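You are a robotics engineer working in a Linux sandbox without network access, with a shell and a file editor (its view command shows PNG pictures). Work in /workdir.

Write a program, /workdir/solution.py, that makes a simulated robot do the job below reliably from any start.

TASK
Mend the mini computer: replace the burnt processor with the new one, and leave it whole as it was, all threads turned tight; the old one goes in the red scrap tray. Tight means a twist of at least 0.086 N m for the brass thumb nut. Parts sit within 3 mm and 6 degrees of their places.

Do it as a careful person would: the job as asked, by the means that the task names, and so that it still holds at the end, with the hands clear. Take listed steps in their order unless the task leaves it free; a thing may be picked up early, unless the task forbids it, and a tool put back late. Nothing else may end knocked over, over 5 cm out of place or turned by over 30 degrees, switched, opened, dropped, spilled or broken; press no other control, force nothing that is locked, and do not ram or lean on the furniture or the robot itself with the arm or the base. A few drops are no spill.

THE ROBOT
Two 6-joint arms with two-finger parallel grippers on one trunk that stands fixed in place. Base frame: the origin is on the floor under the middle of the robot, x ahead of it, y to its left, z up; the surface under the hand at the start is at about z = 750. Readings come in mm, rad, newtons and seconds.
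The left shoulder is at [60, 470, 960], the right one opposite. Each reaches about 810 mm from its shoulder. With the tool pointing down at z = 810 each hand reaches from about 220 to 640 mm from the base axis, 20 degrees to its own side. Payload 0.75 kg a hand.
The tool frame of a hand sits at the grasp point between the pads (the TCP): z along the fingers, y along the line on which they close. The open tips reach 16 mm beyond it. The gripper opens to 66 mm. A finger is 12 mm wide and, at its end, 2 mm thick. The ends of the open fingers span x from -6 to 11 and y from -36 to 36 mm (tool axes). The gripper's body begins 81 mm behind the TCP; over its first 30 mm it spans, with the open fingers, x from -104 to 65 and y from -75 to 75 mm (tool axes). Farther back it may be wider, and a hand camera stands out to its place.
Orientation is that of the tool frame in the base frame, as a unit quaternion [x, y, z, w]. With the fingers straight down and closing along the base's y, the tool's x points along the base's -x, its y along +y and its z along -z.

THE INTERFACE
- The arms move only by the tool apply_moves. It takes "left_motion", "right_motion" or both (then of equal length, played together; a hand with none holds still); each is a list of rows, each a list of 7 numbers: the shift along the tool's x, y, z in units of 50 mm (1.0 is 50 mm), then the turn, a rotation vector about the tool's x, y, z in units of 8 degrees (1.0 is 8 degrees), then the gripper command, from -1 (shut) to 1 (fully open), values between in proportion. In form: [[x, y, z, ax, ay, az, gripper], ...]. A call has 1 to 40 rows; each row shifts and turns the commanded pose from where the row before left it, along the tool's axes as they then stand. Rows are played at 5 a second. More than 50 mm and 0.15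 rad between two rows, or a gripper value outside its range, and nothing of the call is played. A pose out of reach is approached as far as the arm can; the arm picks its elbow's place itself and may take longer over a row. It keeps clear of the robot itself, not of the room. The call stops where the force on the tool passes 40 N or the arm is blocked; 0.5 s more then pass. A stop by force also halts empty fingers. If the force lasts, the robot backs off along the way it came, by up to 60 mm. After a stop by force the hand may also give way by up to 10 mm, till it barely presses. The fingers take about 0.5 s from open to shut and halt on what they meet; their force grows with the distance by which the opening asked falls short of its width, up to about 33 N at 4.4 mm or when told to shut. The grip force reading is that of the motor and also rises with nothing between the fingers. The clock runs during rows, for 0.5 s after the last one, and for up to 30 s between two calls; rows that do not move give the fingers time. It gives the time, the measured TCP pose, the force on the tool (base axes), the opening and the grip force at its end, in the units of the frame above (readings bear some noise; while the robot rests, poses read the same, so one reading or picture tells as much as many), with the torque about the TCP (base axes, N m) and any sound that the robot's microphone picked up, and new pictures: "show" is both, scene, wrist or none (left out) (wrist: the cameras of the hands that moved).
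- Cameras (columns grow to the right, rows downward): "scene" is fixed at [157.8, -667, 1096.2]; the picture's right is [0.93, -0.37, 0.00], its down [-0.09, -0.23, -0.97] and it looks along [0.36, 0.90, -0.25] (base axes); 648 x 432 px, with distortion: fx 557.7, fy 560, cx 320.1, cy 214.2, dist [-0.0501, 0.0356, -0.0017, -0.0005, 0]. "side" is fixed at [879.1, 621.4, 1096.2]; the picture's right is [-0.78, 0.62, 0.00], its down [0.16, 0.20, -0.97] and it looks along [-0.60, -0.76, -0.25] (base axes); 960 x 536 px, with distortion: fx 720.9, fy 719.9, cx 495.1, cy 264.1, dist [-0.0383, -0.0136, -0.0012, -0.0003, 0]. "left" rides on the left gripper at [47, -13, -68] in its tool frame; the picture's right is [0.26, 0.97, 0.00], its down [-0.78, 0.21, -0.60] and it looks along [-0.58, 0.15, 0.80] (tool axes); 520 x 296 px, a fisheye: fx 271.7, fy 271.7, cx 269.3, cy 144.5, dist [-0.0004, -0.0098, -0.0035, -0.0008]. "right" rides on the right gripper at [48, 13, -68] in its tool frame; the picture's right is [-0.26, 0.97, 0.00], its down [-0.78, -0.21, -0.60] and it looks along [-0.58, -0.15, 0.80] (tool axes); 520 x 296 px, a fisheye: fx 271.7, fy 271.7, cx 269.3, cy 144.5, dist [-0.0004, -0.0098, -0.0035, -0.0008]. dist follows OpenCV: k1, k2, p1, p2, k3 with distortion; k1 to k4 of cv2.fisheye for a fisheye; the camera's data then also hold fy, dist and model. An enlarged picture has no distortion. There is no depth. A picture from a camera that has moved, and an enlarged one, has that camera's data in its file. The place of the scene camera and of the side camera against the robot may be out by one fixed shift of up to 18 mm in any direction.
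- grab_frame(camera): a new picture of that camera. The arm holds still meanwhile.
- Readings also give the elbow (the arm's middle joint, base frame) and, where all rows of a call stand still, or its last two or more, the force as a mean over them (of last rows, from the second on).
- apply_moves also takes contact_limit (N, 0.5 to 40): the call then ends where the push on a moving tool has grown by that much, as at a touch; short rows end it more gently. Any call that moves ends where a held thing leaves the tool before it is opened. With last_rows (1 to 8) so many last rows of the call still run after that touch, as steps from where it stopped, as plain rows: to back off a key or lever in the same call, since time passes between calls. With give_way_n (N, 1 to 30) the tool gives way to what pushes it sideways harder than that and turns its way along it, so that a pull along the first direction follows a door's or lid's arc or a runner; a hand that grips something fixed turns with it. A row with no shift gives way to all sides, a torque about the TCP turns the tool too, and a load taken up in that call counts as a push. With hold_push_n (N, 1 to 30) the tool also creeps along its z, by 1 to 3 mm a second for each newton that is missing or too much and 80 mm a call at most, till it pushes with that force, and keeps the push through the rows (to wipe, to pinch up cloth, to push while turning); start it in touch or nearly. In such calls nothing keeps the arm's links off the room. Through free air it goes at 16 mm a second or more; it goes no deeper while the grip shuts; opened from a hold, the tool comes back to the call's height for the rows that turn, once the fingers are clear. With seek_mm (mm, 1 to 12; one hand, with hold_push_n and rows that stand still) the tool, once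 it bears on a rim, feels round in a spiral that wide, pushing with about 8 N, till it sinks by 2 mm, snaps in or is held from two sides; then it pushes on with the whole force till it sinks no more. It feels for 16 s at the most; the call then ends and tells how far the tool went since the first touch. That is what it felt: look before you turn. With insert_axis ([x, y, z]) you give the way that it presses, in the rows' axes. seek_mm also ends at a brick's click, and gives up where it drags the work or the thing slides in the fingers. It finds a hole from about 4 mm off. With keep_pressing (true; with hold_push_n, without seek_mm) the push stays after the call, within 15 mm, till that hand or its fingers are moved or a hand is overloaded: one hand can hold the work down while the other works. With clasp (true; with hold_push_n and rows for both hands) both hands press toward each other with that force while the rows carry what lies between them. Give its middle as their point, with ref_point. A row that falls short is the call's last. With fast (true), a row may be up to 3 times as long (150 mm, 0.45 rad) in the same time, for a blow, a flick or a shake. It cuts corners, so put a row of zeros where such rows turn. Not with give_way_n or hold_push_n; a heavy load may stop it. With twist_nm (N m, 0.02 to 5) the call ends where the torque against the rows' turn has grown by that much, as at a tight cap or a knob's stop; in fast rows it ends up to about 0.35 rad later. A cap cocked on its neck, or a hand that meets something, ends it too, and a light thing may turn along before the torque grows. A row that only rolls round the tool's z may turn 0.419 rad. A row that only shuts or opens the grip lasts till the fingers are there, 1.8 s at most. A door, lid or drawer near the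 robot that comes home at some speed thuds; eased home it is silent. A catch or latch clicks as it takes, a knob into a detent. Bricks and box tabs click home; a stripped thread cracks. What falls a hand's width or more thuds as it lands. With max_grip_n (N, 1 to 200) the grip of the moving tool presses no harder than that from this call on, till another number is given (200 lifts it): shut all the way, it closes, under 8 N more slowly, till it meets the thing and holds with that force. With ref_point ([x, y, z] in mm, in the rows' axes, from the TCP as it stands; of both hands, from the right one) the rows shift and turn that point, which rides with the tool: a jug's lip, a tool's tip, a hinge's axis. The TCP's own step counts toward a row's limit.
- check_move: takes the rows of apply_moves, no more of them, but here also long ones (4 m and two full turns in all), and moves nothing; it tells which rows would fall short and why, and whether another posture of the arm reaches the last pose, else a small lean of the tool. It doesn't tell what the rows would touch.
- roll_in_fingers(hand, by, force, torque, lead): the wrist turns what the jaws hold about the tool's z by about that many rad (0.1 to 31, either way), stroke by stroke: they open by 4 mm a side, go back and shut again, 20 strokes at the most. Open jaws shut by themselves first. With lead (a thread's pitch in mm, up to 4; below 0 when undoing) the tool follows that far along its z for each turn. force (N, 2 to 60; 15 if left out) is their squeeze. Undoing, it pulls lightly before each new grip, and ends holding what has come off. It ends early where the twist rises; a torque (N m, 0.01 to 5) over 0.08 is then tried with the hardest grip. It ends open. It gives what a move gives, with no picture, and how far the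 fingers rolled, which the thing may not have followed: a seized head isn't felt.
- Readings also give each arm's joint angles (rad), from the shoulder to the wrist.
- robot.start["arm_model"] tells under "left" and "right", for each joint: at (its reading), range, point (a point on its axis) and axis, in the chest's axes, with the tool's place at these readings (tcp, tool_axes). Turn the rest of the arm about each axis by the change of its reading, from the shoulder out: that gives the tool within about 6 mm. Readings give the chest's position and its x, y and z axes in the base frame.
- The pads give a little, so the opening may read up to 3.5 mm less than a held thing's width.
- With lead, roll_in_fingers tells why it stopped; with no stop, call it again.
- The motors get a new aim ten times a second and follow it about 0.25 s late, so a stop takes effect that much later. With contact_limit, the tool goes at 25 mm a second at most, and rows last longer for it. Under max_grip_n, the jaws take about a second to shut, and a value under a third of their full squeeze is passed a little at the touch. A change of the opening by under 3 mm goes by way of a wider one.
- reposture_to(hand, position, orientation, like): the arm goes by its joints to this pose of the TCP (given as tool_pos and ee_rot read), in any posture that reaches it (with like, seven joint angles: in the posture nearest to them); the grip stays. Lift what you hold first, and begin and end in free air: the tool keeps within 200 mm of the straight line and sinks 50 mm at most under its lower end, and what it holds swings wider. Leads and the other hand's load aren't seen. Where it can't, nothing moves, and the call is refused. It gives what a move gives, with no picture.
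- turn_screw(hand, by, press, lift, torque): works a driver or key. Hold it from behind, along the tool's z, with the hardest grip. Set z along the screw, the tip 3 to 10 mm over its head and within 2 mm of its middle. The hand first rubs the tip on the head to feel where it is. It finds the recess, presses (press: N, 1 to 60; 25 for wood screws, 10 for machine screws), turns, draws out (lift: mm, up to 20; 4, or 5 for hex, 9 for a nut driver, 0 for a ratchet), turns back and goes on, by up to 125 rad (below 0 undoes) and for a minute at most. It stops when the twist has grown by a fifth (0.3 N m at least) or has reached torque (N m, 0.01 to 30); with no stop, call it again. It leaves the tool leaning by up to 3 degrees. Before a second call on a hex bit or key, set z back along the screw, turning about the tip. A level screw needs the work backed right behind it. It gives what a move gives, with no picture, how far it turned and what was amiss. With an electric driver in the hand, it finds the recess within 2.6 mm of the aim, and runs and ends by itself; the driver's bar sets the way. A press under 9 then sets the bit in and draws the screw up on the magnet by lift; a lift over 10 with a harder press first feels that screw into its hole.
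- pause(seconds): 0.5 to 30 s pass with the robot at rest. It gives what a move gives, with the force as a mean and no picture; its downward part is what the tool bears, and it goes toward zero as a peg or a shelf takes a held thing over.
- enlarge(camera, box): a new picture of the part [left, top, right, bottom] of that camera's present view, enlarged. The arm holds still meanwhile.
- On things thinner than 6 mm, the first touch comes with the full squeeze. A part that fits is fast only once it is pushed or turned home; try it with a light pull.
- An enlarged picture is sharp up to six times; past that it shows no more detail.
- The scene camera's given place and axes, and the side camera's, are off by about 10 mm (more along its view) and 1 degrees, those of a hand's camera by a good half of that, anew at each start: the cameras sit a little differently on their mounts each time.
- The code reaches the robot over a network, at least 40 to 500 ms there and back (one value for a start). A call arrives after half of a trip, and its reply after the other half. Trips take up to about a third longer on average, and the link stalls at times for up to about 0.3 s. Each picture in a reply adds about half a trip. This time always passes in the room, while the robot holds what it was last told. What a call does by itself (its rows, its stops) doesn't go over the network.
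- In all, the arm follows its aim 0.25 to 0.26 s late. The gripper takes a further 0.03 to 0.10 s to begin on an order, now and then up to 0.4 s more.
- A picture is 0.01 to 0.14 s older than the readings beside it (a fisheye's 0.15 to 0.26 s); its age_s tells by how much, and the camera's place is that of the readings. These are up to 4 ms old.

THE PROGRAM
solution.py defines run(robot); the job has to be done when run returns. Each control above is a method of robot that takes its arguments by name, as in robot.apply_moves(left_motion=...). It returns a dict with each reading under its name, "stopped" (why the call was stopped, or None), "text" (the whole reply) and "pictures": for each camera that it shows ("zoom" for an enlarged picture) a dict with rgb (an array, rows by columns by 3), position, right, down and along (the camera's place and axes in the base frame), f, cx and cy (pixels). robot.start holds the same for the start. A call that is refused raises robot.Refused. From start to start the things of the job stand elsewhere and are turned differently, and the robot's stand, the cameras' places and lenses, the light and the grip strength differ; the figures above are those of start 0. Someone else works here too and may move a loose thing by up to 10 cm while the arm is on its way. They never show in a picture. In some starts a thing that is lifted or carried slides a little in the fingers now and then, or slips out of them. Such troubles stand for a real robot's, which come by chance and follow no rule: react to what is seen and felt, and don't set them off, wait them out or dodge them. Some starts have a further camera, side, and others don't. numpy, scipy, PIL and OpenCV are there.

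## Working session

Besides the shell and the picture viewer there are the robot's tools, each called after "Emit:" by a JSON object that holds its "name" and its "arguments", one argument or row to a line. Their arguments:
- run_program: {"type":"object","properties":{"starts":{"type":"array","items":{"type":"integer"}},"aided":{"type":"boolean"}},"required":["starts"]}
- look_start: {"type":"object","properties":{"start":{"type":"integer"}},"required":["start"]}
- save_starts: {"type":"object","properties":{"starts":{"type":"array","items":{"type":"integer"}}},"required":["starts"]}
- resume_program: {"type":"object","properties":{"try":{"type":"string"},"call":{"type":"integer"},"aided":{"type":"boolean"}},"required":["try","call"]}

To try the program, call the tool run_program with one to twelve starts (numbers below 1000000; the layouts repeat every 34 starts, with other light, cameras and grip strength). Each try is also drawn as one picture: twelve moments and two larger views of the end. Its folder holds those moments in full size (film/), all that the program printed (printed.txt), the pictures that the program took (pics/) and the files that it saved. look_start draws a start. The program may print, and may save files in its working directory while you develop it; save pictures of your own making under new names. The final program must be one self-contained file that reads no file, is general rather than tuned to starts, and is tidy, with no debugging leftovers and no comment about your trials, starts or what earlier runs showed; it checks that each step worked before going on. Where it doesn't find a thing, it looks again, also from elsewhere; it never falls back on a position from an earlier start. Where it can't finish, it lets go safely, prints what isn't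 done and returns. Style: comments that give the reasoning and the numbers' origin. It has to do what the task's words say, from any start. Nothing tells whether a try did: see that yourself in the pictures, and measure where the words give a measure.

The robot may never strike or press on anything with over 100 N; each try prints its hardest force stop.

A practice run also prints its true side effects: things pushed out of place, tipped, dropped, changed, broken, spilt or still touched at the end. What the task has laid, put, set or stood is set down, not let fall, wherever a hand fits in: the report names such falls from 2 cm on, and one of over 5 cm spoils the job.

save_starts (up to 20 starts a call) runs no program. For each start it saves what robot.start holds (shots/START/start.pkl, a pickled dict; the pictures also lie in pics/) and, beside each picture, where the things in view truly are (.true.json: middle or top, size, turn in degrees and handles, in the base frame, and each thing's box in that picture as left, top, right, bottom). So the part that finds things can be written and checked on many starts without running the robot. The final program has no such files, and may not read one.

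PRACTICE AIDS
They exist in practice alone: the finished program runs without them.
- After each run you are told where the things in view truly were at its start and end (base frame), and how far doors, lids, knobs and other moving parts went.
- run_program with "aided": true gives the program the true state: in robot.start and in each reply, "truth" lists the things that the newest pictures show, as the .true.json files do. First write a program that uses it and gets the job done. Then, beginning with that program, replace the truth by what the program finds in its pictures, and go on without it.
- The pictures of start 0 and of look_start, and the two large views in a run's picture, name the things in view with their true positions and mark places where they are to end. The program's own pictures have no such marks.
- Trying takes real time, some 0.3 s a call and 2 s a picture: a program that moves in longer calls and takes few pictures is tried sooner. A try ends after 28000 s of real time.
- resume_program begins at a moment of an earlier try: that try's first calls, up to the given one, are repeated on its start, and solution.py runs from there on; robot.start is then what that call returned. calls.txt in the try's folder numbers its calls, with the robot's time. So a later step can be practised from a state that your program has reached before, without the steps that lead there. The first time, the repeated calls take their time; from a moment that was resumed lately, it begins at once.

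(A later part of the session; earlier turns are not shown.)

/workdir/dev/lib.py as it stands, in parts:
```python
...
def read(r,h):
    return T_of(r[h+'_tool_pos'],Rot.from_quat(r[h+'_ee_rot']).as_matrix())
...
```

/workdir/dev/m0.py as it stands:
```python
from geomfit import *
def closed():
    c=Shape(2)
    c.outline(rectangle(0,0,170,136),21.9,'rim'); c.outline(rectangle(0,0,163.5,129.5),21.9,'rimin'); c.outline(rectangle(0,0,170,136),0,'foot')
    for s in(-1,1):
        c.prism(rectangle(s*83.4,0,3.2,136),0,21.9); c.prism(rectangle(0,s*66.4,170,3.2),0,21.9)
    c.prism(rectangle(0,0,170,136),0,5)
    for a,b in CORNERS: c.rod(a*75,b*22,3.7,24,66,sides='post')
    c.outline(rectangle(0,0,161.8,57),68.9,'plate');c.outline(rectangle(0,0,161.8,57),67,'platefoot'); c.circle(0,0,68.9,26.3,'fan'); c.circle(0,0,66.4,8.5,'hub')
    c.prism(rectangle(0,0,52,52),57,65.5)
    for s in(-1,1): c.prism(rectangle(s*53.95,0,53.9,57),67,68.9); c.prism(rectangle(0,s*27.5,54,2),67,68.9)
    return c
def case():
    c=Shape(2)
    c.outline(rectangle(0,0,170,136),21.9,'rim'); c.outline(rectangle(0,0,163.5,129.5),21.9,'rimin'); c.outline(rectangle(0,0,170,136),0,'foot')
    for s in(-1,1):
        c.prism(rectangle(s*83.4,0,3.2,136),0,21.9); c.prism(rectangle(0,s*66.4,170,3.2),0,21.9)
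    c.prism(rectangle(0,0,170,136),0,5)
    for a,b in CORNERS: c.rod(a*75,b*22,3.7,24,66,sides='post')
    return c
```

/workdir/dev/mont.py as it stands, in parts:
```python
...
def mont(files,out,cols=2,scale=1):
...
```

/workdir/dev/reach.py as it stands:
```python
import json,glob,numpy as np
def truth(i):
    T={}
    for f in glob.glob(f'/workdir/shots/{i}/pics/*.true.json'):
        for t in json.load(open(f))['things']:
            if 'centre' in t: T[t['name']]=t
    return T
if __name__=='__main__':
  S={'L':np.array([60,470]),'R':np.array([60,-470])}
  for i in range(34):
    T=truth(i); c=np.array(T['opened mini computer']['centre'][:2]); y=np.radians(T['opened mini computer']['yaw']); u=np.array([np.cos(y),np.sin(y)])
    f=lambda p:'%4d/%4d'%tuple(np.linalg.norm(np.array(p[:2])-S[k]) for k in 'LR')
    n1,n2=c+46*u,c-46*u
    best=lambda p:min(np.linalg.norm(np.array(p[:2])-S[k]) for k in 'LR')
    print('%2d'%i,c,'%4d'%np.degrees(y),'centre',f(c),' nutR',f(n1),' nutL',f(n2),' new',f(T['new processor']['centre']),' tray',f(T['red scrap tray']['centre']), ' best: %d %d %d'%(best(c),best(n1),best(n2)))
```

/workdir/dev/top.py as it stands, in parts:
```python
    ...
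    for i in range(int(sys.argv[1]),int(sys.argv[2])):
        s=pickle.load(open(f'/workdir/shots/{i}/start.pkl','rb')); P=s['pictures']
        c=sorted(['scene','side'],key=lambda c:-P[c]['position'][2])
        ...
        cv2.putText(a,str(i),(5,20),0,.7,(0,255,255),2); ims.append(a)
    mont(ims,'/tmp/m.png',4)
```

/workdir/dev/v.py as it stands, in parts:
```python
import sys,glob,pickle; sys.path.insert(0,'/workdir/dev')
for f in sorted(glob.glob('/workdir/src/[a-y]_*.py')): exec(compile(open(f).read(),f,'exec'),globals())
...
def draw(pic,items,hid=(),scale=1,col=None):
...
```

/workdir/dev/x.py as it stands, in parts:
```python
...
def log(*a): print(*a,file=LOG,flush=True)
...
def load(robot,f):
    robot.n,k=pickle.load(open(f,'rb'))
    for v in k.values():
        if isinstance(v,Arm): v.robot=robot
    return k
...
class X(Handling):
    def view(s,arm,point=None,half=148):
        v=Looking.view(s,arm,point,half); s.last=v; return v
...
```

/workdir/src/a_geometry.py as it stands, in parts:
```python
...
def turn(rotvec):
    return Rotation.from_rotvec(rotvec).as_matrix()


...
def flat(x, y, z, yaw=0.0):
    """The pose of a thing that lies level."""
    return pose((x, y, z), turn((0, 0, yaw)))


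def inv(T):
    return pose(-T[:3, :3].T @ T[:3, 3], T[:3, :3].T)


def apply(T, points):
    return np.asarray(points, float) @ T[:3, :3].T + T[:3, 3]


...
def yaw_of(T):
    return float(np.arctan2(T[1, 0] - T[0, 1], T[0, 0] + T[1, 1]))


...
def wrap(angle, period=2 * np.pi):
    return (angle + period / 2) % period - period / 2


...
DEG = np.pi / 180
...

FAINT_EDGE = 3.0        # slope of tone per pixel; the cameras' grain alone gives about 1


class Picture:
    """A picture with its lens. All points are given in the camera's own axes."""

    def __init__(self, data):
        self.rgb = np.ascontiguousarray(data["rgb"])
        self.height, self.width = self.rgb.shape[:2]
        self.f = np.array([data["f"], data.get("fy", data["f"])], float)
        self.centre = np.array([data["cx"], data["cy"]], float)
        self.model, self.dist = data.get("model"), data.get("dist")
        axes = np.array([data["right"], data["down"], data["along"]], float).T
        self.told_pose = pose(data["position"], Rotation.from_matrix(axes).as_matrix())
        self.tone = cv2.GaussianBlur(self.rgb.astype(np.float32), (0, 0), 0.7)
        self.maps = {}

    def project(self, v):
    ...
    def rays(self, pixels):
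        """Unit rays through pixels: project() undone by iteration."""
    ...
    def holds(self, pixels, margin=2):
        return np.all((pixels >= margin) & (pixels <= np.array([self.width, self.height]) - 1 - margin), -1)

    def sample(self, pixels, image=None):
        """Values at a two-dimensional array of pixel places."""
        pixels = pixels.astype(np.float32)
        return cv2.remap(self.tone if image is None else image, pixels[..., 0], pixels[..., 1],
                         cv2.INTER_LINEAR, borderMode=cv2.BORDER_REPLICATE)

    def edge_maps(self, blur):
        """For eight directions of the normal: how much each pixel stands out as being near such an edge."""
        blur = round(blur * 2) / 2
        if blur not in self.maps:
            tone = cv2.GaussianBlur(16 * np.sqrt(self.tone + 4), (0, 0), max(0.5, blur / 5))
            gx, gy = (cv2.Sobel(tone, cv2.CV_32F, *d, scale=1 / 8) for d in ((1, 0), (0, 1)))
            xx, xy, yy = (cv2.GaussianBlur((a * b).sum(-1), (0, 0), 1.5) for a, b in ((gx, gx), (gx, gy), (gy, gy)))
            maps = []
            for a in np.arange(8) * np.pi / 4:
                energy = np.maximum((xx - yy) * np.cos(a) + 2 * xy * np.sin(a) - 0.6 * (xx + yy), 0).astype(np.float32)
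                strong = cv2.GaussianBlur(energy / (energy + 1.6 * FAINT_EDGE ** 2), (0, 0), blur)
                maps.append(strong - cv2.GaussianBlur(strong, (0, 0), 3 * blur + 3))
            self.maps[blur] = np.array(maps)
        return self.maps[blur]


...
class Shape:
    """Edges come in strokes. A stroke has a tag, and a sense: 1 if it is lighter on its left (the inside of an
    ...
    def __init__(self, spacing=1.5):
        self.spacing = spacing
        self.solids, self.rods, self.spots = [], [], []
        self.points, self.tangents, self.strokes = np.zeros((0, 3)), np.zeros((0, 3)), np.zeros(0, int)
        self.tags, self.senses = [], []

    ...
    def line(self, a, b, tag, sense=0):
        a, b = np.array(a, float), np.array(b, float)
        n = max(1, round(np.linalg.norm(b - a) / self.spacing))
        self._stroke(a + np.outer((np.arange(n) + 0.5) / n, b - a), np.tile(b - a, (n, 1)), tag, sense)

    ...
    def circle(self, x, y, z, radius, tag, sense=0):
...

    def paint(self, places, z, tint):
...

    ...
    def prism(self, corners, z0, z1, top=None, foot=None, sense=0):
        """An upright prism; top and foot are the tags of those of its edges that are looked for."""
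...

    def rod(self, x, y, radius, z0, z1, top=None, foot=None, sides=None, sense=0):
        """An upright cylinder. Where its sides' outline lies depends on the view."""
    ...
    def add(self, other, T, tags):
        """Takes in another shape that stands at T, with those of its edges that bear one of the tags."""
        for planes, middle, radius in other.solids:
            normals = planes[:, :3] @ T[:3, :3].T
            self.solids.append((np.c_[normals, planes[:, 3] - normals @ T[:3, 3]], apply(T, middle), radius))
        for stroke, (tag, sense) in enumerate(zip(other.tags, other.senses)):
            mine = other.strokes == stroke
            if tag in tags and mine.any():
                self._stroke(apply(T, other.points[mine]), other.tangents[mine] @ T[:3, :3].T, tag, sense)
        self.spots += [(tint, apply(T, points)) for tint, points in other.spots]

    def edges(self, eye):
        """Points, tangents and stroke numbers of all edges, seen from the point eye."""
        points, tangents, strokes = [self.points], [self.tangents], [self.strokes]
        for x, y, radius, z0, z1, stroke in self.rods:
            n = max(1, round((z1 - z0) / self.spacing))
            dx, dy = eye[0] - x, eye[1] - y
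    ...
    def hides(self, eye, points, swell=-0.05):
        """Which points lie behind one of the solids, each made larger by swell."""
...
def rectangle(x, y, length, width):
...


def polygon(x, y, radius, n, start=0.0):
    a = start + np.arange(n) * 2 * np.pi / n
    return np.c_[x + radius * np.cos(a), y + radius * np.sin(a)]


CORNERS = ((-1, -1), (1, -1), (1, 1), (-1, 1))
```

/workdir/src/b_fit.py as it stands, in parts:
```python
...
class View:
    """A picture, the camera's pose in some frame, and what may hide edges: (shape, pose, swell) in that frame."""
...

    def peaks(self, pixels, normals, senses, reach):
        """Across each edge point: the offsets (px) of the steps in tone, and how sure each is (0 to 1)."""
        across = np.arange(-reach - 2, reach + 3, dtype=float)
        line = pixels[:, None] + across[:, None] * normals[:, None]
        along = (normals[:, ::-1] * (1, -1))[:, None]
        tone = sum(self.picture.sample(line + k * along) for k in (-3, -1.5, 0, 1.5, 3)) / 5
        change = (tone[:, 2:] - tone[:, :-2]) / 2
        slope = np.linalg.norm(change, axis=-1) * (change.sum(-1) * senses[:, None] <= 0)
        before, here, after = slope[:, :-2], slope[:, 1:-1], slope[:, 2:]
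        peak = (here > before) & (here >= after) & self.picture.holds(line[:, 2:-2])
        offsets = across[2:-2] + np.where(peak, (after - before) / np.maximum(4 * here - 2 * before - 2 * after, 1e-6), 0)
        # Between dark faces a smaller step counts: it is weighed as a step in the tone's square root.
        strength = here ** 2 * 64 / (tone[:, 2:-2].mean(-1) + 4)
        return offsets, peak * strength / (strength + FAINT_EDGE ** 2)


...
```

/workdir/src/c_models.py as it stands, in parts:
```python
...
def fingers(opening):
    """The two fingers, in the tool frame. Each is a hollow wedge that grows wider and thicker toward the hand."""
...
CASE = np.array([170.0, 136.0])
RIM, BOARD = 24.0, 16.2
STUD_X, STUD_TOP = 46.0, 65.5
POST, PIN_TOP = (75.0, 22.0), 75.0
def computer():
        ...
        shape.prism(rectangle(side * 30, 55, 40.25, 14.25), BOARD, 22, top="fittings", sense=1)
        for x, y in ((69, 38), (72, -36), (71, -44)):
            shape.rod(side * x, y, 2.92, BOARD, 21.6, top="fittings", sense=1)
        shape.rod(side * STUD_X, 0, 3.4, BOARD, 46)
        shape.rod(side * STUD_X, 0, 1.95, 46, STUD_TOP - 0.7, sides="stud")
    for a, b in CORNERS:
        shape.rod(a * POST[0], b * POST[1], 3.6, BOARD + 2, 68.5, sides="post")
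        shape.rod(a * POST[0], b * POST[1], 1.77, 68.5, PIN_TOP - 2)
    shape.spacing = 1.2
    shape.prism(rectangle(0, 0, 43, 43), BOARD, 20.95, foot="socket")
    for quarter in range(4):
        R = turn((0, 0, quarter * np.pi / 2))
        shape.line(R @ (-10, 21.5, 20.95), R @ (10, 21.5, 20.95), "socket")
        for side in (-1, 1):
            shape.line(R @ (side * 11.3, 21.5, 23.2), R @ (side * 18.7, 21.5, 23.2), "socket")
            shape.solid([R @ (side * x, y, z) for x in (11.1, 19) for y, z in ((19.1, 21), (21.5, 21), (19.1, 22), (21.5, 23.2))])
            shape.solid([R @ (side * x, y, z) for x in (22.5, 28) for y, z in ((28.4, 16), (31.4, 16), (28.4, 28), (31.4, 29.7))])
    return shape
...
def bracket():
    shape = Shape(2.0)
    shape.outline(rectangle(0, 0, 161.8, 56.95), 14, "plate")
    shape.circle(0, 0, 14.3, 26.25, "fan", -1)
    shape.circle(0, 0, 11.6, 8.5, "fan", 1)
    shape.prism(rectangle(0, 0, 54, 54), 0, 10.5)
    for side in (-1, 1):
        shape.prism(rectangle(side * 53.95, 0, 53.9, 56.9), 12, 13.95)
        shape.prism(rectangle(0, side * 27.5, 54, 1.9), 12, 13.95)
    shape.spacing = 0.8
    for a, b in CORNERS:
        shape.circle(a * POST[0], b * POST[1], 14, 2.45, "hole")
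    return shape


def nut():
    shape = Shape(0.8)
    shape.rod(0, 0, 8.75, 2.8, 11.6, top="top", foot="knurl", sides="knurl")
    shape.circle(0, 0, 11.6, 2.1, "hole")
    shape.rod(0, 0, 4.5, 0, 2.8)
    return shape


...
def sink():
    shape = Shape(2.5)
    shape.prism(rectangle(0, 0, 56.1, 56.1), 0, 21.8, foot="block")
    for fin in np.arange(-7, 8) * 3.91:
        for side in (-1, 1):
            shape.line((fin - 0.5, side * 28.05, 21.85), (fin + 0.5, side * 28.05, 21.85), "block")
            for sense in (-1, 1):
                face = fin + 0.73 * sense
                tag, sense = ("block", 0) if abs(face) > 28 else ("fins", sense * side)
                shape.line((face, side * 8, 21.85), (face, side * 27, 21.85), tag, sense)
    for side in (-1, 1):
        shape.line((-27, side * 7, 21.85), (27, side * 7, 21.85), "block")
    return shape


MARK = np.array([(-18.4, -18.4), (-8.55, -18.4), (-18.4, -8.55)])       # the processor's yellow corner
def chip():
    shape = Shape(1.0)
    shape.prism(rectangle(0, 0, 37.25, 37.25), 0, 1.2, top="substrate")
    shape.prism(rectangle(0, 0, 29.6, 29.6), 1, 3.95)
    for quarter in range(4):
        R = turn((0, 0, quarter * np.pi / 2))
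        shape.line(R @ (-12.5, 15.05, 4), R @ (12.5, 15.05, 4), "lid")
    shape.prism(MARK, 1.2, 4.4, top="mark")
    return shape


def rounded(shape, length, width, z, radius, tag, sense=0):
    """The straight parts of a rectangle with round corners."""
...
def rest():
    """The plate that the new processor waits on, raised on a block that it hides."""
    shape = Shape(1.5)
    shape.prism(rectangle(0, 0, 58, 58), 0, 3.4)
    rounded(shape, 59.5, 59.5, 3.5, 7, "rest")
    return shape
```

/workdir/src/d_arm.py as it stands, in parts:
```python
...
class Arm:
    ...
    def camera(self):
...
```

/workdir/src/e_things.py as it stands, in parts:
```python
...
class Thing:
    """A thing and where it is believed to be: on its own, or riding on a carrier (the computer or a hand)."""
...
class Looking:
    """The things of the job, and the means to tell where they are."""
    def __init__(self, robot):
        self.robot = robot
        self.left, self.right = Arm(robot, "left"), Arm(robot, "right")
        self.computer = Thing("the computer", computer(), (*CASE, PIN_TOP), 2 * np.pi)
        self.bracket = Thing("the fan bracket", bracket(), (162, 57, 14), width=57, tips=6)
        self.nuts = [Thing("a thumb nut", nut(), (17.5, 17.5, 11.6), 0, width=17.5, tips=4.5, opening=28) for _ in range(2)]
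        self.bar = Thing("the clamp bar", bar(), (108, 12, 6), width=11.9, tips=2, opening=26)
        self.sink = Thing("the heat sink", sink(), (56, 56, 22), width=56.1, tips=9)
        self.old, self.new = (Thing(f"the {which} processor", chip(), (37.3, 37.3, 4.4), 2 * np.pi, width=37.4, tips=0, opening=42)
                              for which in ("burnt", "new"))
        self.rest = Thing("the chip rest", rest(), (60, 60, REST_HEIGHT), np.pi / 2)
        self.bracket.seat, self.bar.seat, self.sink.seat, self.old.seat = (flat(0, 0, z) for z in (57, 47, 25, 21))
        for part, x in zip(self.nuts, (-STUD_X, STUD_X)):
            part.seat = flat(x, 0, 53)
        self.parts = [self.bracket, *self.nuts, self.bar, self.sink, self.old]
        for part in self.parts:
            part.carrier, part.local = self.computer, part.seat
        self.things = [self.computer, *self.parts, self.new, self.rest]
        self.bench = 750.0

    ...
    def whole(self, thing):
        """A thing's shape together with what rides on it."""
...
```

```bash
cd /workdir; python - <<'E'
import re
p='src/a_geometry.py'; s=open(p).read()
s=s.replace('''FAINT_EDGE = 3.0        # slope of tone per pixel; the cameras' grain alone gives about 1
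''','''FAINT_EDGE = 3.0        # slope of tone per pixel; the cameras' grain alone gives about 1

# Ranges of log(red / green), log(blue / green) and log(green / its median), read off the things' pictures.
ANY = (-9, 9)
TINTS = {"wood": ((0.03, 0.48), (-0.58, -0.15), ANY),
         "green": ((-9, -0.12), (-9, 0.0), ANY),
         "blue": ((-9, -0.12), (0.2, 9), ANY),
         "red": ((0.6, 9), (-0.35, 0.35), ANY),
         "yellow": ((-0.1, 0.5), (-9, -0.5), ANY),
         "grey": ((-0.1, 0.1), (-0.14, 0.17), ANY),
         "pale": ((-0.1, 0.1), (-0.16, 0.12), (0.25, 9)),
         "dark": ((-0.2, 0.16), (-0.17, 0.3), (-9, -0.2))}
''')
s=s.replace('''    def __init__(self, data):
        self.rgb = np.ascontiguousarray(data["rgb"])
''','''    def __init__(self, data, cast=np.zeros(2)):
        self.rgb, self.cast = np.ascontiguousarray(data["rgb"]), cast
''')
s=s.replace('''    def edge_maps(self, blur):''','''    def shades(self):
        """The three logarithms that TINTS speaks of, without the camera's colour cast."""
        red, green, blue = np.moveaxis(np.log(self.tone + 6), -1, 0)
        return red - green - self.cast[0], blue - green - self.cast[1], green - np.median(green)

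    def tint(self, name):
        """How well each pixel has that colour, from -1 to 1."""
        inside = [np.minimum(shade - low, high - shade) for shade, (low, high) in zip(self.shades(), TINTS[name])]
        return np.clip(np.min(inside, 0) / 0.04, -1, 1).astype(np.float32)

    def edge_maps(self, blur):''')
s=s.replace('''        self.spots += [(tint, apply(T, points)) for tint, points in other.spots]
''','''        self.spots += [(tint, apply(T, points)) for tint, points in other.spots]

    def top_spots(self):
        """The spots that show from above."""
        shown = [(tint, points[~self.hides(np.array([0, 0, 2000.0]), points)]) for tint, points in self.spots]
        return [(tint, points) for tint, points in shown if len(points)]
''')
s=s.replace('''def polygon(x, y''','''def patch(x, y, length, width, pitch):
    """Points spread over a rectangle, its edges included."""
    xs, ys = (np.linspace(c - size / 2, c + size / 2, 1 + int(np.ceil(size / pitch))) for c, size in ((x, length), (y, width)))
    return np.array([(a, b) for a in xs for b in ys])


def border(length, width, pitch):
    """Points along the edge of a rectangle round the origin."""
    points = patch(0, 0, length, width, pitch)
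    return points[np.any(np.abs(points) > np.array([length, width]) / 2 - 1e-6, 1)]


def polygon(x, y''')
open(p,'w').write(s)

p='src/b_fit.py'; s=open(p).read()
s=s.replace('''    def peaks(self,''','''    def plan(self, image, x, y, z):
        """The image as it falls on a level grid of points; NaN where these are out of sight."""
        points = np.stack([x, y, np.full_like(x, z)], -1)
        pixels = self.picture.project(apply(inv(self.camera), points))
        seen = self.picture.holds(pixels)
        for other, where, swell in self.hiders:
            seen[seen] = ~other.hides(apply(inv(where), self.camera[:3, 3]), apply(inv(where), points[seen]), swell + 1.5)
        return np.where(seen, self.picture.sample(pixels, image), np.nan).astype(np.float32)

    def peaks(self,''')
s+='''

def search(view, spots, base, centre, reach, size, period, keep=3):
    """The level poses at the height base, within reach of centre, at which the spots best meet their colours."""
    pitch = float(np.clip(size / 30, 1.5, 4))
    steps = np.arange(-reach, reach + pitch, pitch)
    x, y = np.meshgrid(centre[0] + steps, centre[1] + steps, indexing="ij")
    yaws = np.arange(0, period or 1e-9, 7.5 * DEG)
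    scores = np.zeros((len(yaws), *x.shape), np.float32)
    for tint, points in spots:
        layer = np.nan_to_num(view.plan(view.picture.tint(tint), x, y, base + points[0, 2]), nan=-0.3) + 1
        for k, yaw in enumerate(yaws):
            cells = np.round((points @ turn((0, 0, -yaw)))[:, :2] / pitch).astype(int)
            middle = np.abs(cells).max()
            kernel = np.zeros((2 * middle + 1,) * 2, np.float32)
            np.add.at(kernel, tuple((cells + middle).T), 0.5 / len(cells) / len(spots))
            scores[k] += cv2.filter2D(layer, -1, kernel, borderType=cv2.BORDER_CONSTANT)
    best, turned, found = scores.max(0), scores.argmax(0), []
    while len(found) < keep and best.max() > 0.5:
        cell = np.unravel_index(best.argmax(), best.shape)
        found.append((flat(x[cell], y[cell], base, yaws[turned[cell]]), float(best[cell])))
        best[np.hypot(x - x[cell], y - y[cell]) < size / 2] = 0
    return found
'''
open(p,'w').write(s)

p='src/c_models.py'; s=open(p).read()
s=s.replace('''    shape.spacing = 1.2
    shape.prism(rectangle(0, 0, 43, 43)''','''    shape.paint([patch(0, side * 42, 120, 10, 10) for side in (-1, 1)], BOARD, "green")
    shape.paint(border(*CASE - 3, 12), RIM, "grey")
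    shape.spacing = 1.2
    shape.prism(rectangle(0, 0, 43, 43)''')
s=s.replace('''    shape.spacing = 0.8
    for a, b in CORNERS:
        shape.circle(a * POST''','''    shape.paint([patch(side * 53, 0, 42, 46, 9) for side in (-1, 1)], 14, "grey")
    shape.paint(polygon(0, 0, 18, 12), 12, "dark")
    shape.paint(patch(0, 0, 6, 6, 3), 11.6, "pale")
    shape.spacing = 0.8
    for a, b in CORNERS:
        shape.circle(a * POST''')
s=s.replace('''    shape.rod(0, 0, 4.5, 0, 2.8)
''','''    shape.rod(0, 0, 4.5, 0, 2.8)
    shape.paint(polygon(0, 0, 6, 12), 11.6, "yellow")
''')
s=s.replace('''    shape.spacing = 0.8
    for side in (-1, 1):
        shape.circle(side * STUD_X''','''    shape.paint(patch(0, 0, 100, 5, 5), 5.6, "blue")
    shape.spacing = 0.8
    for side in (-1, 1):
        shape.circle(side * STUD_X''')
s=s.replace('''        shape.line((-27, side * 7, 21.85), (27, side * 7, 21.85), "block")
''','''        shape.line((-27, side * 7, 21.85), (27, side * 7, 21.85), "block")
    shape.paint(patch(0, 0, 50, 8, 4), 21.9, "grey")
''')
s=s.replace('''    shape.prism(MARK, 1.2, 4.4, top="mark")
''','''    shape.prism(MARK, 1.2, 4.4, top="mark")
    shape.paint(border(34, 34, 4), 1.3, "green")
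    shape.paint(0.6 * MARK + 0.4 * MARK.mean(0), 4.5, "yellow")
    shape.paint(patch(0, 0, 12, 12, 4), 4, "grey")
''')
s=s.replace('''    rounded(shape, 59.5, 59.5, 3.5, 7, "rest")
    return shape
''','''    rounded(shape, 59.5, 59.5, 3.5, 7, "rest")
    shape.paint(border(51, 51, 6), 3.5, "pale")
    return shape


TRAY, TRAY_FLOOR = np.array([100.0, 85.0, 22.0]), 4.0


def tray():
    shape = Shape(2.0)
    rounded(shape, *TRAY, 10, "rim")
    rounded(shape, *TRAY[:2], 1.5, 10, "foot")
    shape.prism(rectangle(0, 0, *TRAY[:2] - 5), 0, TRAY_FLOOR)
    for side in (-1, 1):
        shape.prism(rectangle(side * (TRAY[0] / 2 - 2), 0, 3, TRAY[1] - 10), 0, TRAY[2] - 0.5)
        shape.prism(rectangle(0, side * (TRAY[1] / 2 - 2), TRAY[0] - 10, 3), 0, TRAY[2] - 0.5)
    shape.paint(patch(0, 0, *TRAY[:2] - 10, 8), TRAY[2], "red")
    return shape
''')
open(p,'w').write(s)
E
cat > /tmp/s1.py <<'E'
import sys; sys.path.insert(0,'/workdir/dev')
from x import *
from reach import truth
class Rb: pass
ims=[]
for i in range(int(sys.argv[1]),int(sys.argv[2])):
    rb=Rb(); rb.start=s=pickle.load(open(f'/workdir/shots/{i}/start.pkl','rb')); J=Looking(rb); tru=truth(i)
    h=sys.argv[3]; a=getattr(J,h); p=a.lens; v=View(p,a.camera,[(fingers(66),a.T,4)]); items=[]
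    J.new.put(flat(0,0,12)); J.new.carrier=J.rest
    trayT=Thing('tray',tray(),TRAY)
    out=[]
    for t,name,per in ((J.computer,'opened mini computer',np.pi),(J.rest,'chip rest',2*np.pi),(trayT,'red scrap tray',np.pi)):
        sh=J.whole(t); t0=time.time()
        f=search(v,sh.top_spots()+[('wood',np.c_[(b:=border(*t.size[:2]+25,10)),0*b[:,0]])],750,(420,80),380,t.size[0],per)
        c=tru[name]
        out.append('%s %.1fs'%(name[:4],time.time()-t0)+' '.join(' %.2f d%3d a%3d'%(sc,np.linalg.norm(T[:2,3]-c['centre'][:2]),wrap(yaw_of(T)-c['yaw']*DEG,per)/DEG) for T,sc in f))
        if f: items.append((sh,inv(v.camera)@f[0][0]))
    print(i,' | '.join(out)); ims.append(draw(p,items))
mont(ims,'/tmp/m.png',3)
E
python /tmp/s1.py 0 18 left
```

```text
0 open 0.6s | chip 2.1s 0.66 d  6 a  0 | red  0.4s 0.56 d563 a-90  0.53 d 33 a  0  0.50 d516 a-30
1 open 0.5s | chip 2.1s 0.62 d  4 a  3  0.53 d190 a116  0.53 d216 a108 | red  0.4s 0.55 d503 a 22  0.50 d 24 a  0
2 open 0.5s | chip 1.6s 0.64 d 21 a -1  0.53 d199 a 73  0.53 d222 a 66 | red  0.2s 0.56 d506 a 82  0.50 d490 a-67
3 open 0.4s 0.51 d 24 a -8 | chip 1.6s 0.68 d 20 a-11  0.52 d175 a 71 | red  0.2s 0.56 d496 a-90
4 open 0.3s 0.52 d 15 a-63 | chip 1.4s 0.52 d150 a-135  0.50 d219 a 21 | red  0.3s 0.66 d 16 a  0
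5 open 0.4s | chip 1.4s 0.76 d 19 a  0  0.51 d 15 a-74 | red  0.2s 0.51 d296 a 75
6 open 0.4s 0.56 d 15 a -1 | chip 1.6s 0.66 d 10 a -5  0.53 d150 a 99  0.53 d169 a 84 | red  0.3s 0.54 d473 a 22  0.50 d438 a-90
7 open 0.4s | chip 1.4s 0.75 d 34 a  5  0.53 d214 a 58  0.52 d 64 a-99 | red  0.3s 0.56 d536 a 82  0.50 d523 a-60
8 open 0.4s | chip 1.7s 0.68 d  9 a  7  0.60 d159 a112  0.55 d183 a-157 | red  0.4s 0.56 d514 a 82
9 open 0.4s | chip 1.4s 0.58 d 23 a  8 | red  0.3s 0.59 d 86 a  0  0.52 d370 a  0
10 open 0.4s 0.52 d 29 a 60 | chip 1.8s 0.64 d 51 a-11  0.53 d216 a116  0.52 d200 a-168 | red  0.3s 0.58 d 36 a -6  0.56 d477 a-13  0.53 d 67 a-13
11 open 0.5s 0.50 d 10 a-71 | chip 1.8s 0.70 d 13 a  0  0.54 d171 a 97  0.52 d197 a 97 | red  0.3s 0.56 d517 a -7
12 open 0.3s 0.54 d  2 a  0 | chip 1.7s 0.74 d  3 a  3  0.59 d232 a138  0.58 d281 a-139 | red  0.3s 0.56 d 10 a  0  0.56 d467 a -7
13 open 0.5s 0.55 d 22 a  4 | chip 1.7s 0.61 d 21 a-91  0.55 d136 a 20  0.53 d526 a117 | red  0.3s 0.68 d 25 a -8  0.53 d 39 a  0  0.53 d451 a-16
14 open 0.5s | chip 1.6s 0.63 d 13 a  4 | red  0.3s 0.56 d493 a  7  0.51 d446 a 59
15 open 0.5s | chip 1.8s 0.65 d 19 a  8  0.53 d150 a128  0.53 d168 a113 | red  0.3s 0.51 d487 a-45  0.50 d236 a 82
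16 open 0.4s | chip 1.7s 0.70 d 26 a  7  0.60 d160 a 59  0.54 d143 a 67 | red  0.3s 0.56 d526 a 82  0.50 d523 a-90  0.50 d427 a 37
17 open 0.4s | chip 1.8s 0.57 d 26 a-90  0.53 d131 a119  0.51 d136 a119 | red  0.3s 0.56 d485 a 82  0.54 d186 a 22  0.50 d435 a-30
```

```bash
cd /workdir; python - <<'E'
p='src/b_fit.py'; s=open(p).read()
s=s[:s.index('def search(')]+'''def search(view, spots, base, centre, reach, size, period, keep=3):
    """The level poses at the height base, within reach of centre, at which the spots best meet their colours.

    The score is the geometric mean over the colours, so that each of them has to be there.
    """
    pitch = float(np.clip(size / 25, 2, 5))
    steps = np.arange(-reach, reach + pitch, pitch)
    x, y = np.meshgrid(centre[0] + steps, centre[1] + steps, indexing="ij")
    yaws = np.arange(0, period or 1e-9, 10 * DEG)
    scores = np.ones((len(yaws), *x.shape), np.float32)
    for tint, points in spots:
        layer = np.nan_to_num(view.plan(view.picture.tint(tint), x, y, base + points[0, 2]), nan=0.15)
        for k, yaw in enumerate(yaws):
            cells = np.round((points @ turn((0, 0, -yaw)))[:, :2] / pitch).astype(int)
            middle = np.abs(cells).max()
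            kernel = np.zeros((2 * middle + 1,) * 2, np.float32)
            np.add.at(kernel, tuple((cells + middle).T), 1 / len(cells))
            scores[k] *= cv2.filter2D(layer, -1, kernel, borderType=cv2.BORDER_CONSTANT) + 0.01
    best, turned, found = scores.max(0) ** (1 / len(spots)), scores.argmax(0), []
    while len(found) < keep and best.max() > 0.2:
        cell = np.unravel_index(best.argmax(), best.shape)
        found.append((flat(x[cell], y[cell], base, yaws[turned[cell]]), float(best[cell])))
        best[np.hypot(x - x[cell], y - y[cell]) < size / 2] = 0
    return found
'''
open(p,'w').write(s)
p='src/a_geometry.py'; s=open(p).read()
s=s.replace("from -1 to 1.","from 0 to 1.").replace("np.clip(np.min(inside, 0) / 0.04, -1, 1)","np.clip(0.5 + np.min(inside, 0) / 0.08, 0, 1)")
open(p,'w').write(s)
E
python /tmp/s1.py 0 18 left; python /tmp/s1.py 0 18 right
```

```text
0 open 0.3s 0.28 d  4 a-12  0.24 d105 a-72  0.22 d346 a-72 | chip 1.2s 0.42 d  6 a -5  0.33 d176 a-65  0.29 d145 a-94 | red  0.1s 0.42 d 44 a  0  0.33 d564 a-90  0.33 d 39 a-40
1 open 0.3s 0.27 d 19 a 53  0.24 d466 a 42  0.23 d375 a 72 | chip 1.2s 0.30 d191 a126  0.30 d167 a116  0.28 d194 a 26 | red  0.1s 0.37 d 25 a  0  0.32 d504 a  9  0.28 d 79 a-90
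2 open 0.3s 0.27 d454 a 18  0.25 d 15 a -1  0.23 d398 a-72 | chip 1.2s 0.40 d 18 a  3  0.33 d217 a-126  0.33 d160 a 63 | red  0.1s 0.33 d514 a -9  0.28 d 21 a  0  0.28 d 54 a  0
3 open 0.3s 0.28 d 34 a-31  0.23 d302 a 78  0.21 d250 a-31 | chip 1.2s 0.56 d 20 a-11  0.37 d 41 a-91  0.35 d215 a-171 | red  0.1s 0.33 d498 a-90  0.28 d 53 a  0  0.28 d 68 a  0
4 open 0.3s 0.30 d 12 a-60  0.21 d111 a 18  0.21 d 80 a-71 | chip 1.1s 0.39 d151 a-140  0.33 d127 a119  0.29 d223 a 28 | red  0.1s 0.58 d 11 a -9  0.36 d 40 a 70  0.36 d 52 a  0
5 open 0.3s 0.23 d 21 a  0  0.21 d 69 a  0 | chip 1.2s 0.85 d 20 a  0  0.45 d 21 a-89  0.35 d 45 a101 | red  0.1s 0.31 d296 a-90  0.28 d 18 a  0  0.28 d 68 a  0
6 open 0.3s 0.32 d 12 a  3  0.23 d366 a-76  0.23 d302 a 22 | chip 1.2s 0.61 d 10 a  1  0.35 d 33 a-88  0.32 d263 a-98 | red  0.1s 0.32 d482 a 19  0.28 d  7 a  0  0.27 d 58 a  0
7 open 0.3s 0.27 d 30 a -1  0.23 d310 a 27  0.22 d315 a 67 | chip 1.2s 0.64 d 36 a  8  0.43 d 66 a-81  0.34 d 46 a 98 | red  0.1s 0.33 d531 a-90  0.28 d 95 a  0  0.28 d 65 a  0
8 open 0.3s 0.25 d 15 a -6  0.23 d402 a  4  0.22 d316 a-85 | chip 1.0s 0.54 d 10 a  2  0.45 d159 a103  0.40 d185 a-167 | red  0.1s 0.33 d513 a 80  0.27 d565 a  0  0.27 d624 a  0
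9 open 0.2s 0.22 d368 a-18  0.21 d173 a 11  0.21 d354 a  0 | chip 0.9s 0.42 d 23 a  3  0.42 d 54 a 84  0.33 d 95 a 54 | red  0.1s 0.49 d 84 a  0  0.41 d134 a  0  0.39 d102 a-49
10 open 0.3s 0.31 d 36 a-39  0.23 d392 a-58  0.23 d116 a-89 | chip 0.9s 0.42 d 48 a -1  0.38 d 91 a-171  0.31 d 97 a 99 | red  0.1s 0.49 d 42 a 83  0.40 d 72 a-16  0.33 d484 a 63
11 open 0.2s 0.32 d 10 a-50  0.24 d291 a-11  0.23 d372 a  0 | chip 0.9s 0.63 d 13 a -5  0.37 d119 a104  0.34 d 24 a-94 | red  0.1s 0.34 d518 a -9  0.31 d 61 a  0  0.28 d562 a 70
12 open 0.2s 0.31 d  2 a-80  0.28 d367 a 79  0.26 d270 a 19 | chip 0.9s 0.66 d  3 a  0  0.37 d319 a-139  0.31 d109 a-169 | red  0.1s 0.44 d 12 a  0  0.34 d 62 a-70  0.33 d484 a -9
13 open 0.2s 0.30 d 23 a  6  0.24 d291 a-63  0.23 d 84 a 16 | chip 0.9s 0.33 d136 a117  0.32 d143 a127  0.30 d137 a 27 | red  0.1s 0.61 d 26 a-11  0.41 d 40 a  0  0.37 d 67 a  9
14 open 0.2s 0.24 d 23 a -4  0.22 d359 a-54  0.21 d265 a 36 | chip 0.9s 0.43 d 11 a  4  0.32 d221 a-106  0.30 d 98 a144 | red  0.1s 0.33 d492 a  0  0.28 d 39 a  0  0.27 d248 a -9
15 open 0.2s 0.23 d472 a  5  0.23 d386 a 36  0.23 d326 a -4 | chip 0.9s 0.50 d 18 a  0  0.35 d312 a-139  0.31 d147 a121 | red  0.1s 0.31 d502 a 40  0.30 d238 a-90  0.27 d392 a  9
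16 open 0.2s 0.27 d 22 a -4  0.23 d374 a 85  0.22 d406 a-65 | chip 1.0s 0.54 d 25 a  9  0.45 d163 a 70  0.39 d136 a 70 | red  0.1s 0.33 d528 a  0  0.28 d529 a-80  0.28 d 13 a  0
17 open 0.3s 0.23 d394 a 47  0.23 d 15 a-42  0.23 d358 a-51 | chip 0.9s 0.31 d247 a119  0.30 d132 a119  0.29 d136 a119 | red  0.1s 0.33 d493 a-90  0.32 d181 a 19  0.28 d 63 a  0
0 open 0.2s 0.24 d 11 a -1  0.21 d316 a-31  0.21 d 92 a -1 | chip 1.1s 0.33 d 31 a -5  0.31 d134 a-104  0.31 d549 a-154 | red  0.1s 0.96 d 20 a  0  0.62 d 58 a  0  0.55 d 70 a-70
1 open 0.2s 0.33 d 31 a-27  0.24 d 61 a  3  0.23 d287 a-27 | chip 1.1s 0.34 d237 a-144  0.31 d287 a  5  0.27 d259 a 85 | red  0.1s 0.76 d 19 a-90  0.45 d 68 a  0  0.44 d 37 a  0
2 open 0.3s 0.22 d387 a-72  0.21 d 19 a  8  0.20 d296 a  8 | chip 1.1s 0.40 d239 a-36  0.27 d469 a-16  0.26 d436 a-16 | red  0.1s 0.96 d 27 a  0  0.62 d 73 a-90  0.59 d 73 a  0
3 open 0.2s 0.26 d105 a-81  0.22 d 22 a 88  0.20 d383 a-31 | chip 0.9s 0.37 d162 a-161  0.33 d179 a  8  0.29 d148 a 38 | red  0.1s 0.91 d  4 a  0  0.64 d 48 a-80  0.61 d 50 a -9
4 open 0.2s 0.26 d 50 a-50  0.23 d372 a  0  0.23 d395 a 49 | chip 0.9s 0.34 d246 a-140  0.32 d219 a 38  0.31 d535 a119 | red  0.1s 1.01 d  8 a  0  0.58 d 60 a  0  0.54 d 53 a  0
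5 open 0.2s 0.22 d  4 a  0  0.21 d396 a  9  0.21 d130 a 58 | chip 1.0s 0.29 d107 a171  0.28 d244 a171  0.26 d596 a 90 | red  0.1s 0.89 d  4 a  0  0.61 d 47 a-70  0.60 d 53 a 80
6 open 0.2s 0.22 d318 a -6  0.22 d 23 a  3  0.21 d357 a 73 | chip 0.9s 0.37 d298 a -8  0.31 d481 a  1  0.31 d560 a 91 | red  0.1s 0.97 d  7 a  0  0.62 d 45 a  0  0.57 d 45 a 70
7 open 0.2s 0.25 d284 a 58  0.24 d 16 a -1  0.23 d213 a -1 | chip 1.1s 0.40 d134 a-132  0.29 d277 a167  0.27 d568 a-41 | red  0.1s 0.97 d 11 a  0  0.63 d 63 a -9  0.56 d 51 a 70
8 open 0.2s 0.23 d 51 a-76  0.23 d 82 a 74  0.22 d291 a 63 | chip 0.9s 0.28 d226 a-157  0.28 d229 a 42  0.24 d260 a-137 | red  0.1s 0.67 d 24 a  0  0.40 d 60 a  0  0.39 d 74 a 19
9 open 0.2s 0.27 d449 a 40  0.25 d 16 a -9  0.23 d390 a-49 | chip 0.9s 0.43 d231 a 84  0.37 d170 a 84  0.36 d127 a 84 | red  0.1s 0.93 d 23 a  0  0.67 d 30 a  0  0.56 d 41 a-90
10 open 0.2s 0.23 d233 a 31  0.22 d409 a-49  0.21 d303 a -9 | chip 0.9s 0.26 d396 a-171  0.26 d371 a-171  0.26 d421 a179 | red  0.1s 0.75 d  7 a 83  0.52 d 55 a-76  0.51 d 48 a -6
11 open 0.2s 0.29 d300 a 39  0.23 d 34 a  9  0.22 d314 a-31 | chip 0.9s 0.29 d234 a-144  0.28 d207 a125  0.27 d555 a-24 | red  0.1s 0.91 d 22 a  9  0.67 d 42 a  0  0.65 d 66 a-70
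12 open 0.3s 0.28 d298 a 19  0.25 d  3 a-80  0.24 d218 a-30 | chip 1.2s 0.29 d128 a-119  0.28 d175 a 60  0.27 d251 a-149 | red  0.1s 0.97 d 21 a  0  0.63 d 38 a  0  0.59 d 64 a 70
13 open 0.3s 0.32 d  9 a 46  0.24 d326 a 57  0.23 d446 a 46 | chip 0.9s 0.48 d 24 a-91  0.36 d241 a-62  0.33 d 41 a-81 | red  0.1s 0.83 d  2 a 89  0.56 d 49 a-21  0.53 d 54 a 89
14 open 0.2s 0.21 d225 a 15  0.21 d 34 a  5  0.21 d143 a 45 | chip 1.2s 0.35 d 14 a-176  0.32 d154 a-106  0.30 d484 a 94 | red  0.1s 0.96 d 26 a  0  0.64 d 49 a  0  0.55 d 72 a-60
15 open 0.3s 0.23 d 16 a 36  0.23 d280 a-83  0.21 d244 a-83 | chip 1.0s 0.33 d294 a 21  0.29 d367 a 31  0.29 d287 a-39 | red  0.1s 0.85 d 36 a-90  0.62 d 35 a 70  0.52 d 72 a-80
16 open 0.2s 0.30 d 29 a -4  0.24 d106 a-24  0.24 d 63 a -4 | chip 1.0s 0.34 d 44 a-80  0.32 d272 a149  0.31 d265 a 59 | red  0.1s 0.91 d 33 a  0  0.59 d 29 a 80  0.52 d 82 a-90
17 open 0.3s 0.30 d  9 a-42  0.27 d212 a-62  0.24 d172 a -1 | chip 0.8s 0.36 d310 a-80  0.34 d281 a 89  0.26 d158 a 89 | red  0.1s 0.87 d 16 a  0  0.51 d 66 a-90  0.46 d 65 a  0
```

```bash
cd /workdir; cat > /tmp/s2.py <<'E'
import sys; sys.path.insert(0,'/workdir/dev')
from x import *
class Rb: pass
ims=[]
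for i in (6,12,13,2):
    rb=Rb(); rb.start=s=pickle.load(open(f'/workdir/shots/{i}/start.pkl','rb')); J=Looking(rb); a=J.left; p=a.lens
    im=np.zeros_like(p.rgb,float)
    for n,c in dict(wood=(120,70,20),green=(0,255,0),blue=(0,0,255),red=(255,0,0),yellow=(255,255,0),grey=(128,128,128),pale=(127,127,127),dark=(0,-100,0)).items(): im+=p.tint(n)[...,None]*np.array(c)
    u=np.stack(np.meshgrid(np.arange(520),np.arange(296)),-1).reshape(-1,2); m=fingers(66).hides(a.eye[:3,3],apply(a.eye,p.rays(u)*200),5.5).reshape(296,520)
    r=p.rgb.copy(); r[m]=r[m]//2+np.array([100,0,0],np.uint8)
    ims+=[r,im.clip(0,255).astype(np.uint8)]
mont(ims,'/tmp/m.png',2,1.4)
print([(t,len(p),p[0,2]) for t,p in J.whole(J.computer).top_spots()])
E
python /tmp/s2.py
```

```text
[('green', 52, np.float64(16.2)), ('grey', 52, np.float64(24.0)), ('grey', 80, np.float64(71.0)), ('dark', 12, np.float64(69.0)), ('pale', 9, np.float64(68.6)), ('yellow', 1, np.float64(64.6)), ('yellow', 1, np.float64(64.6))]
```

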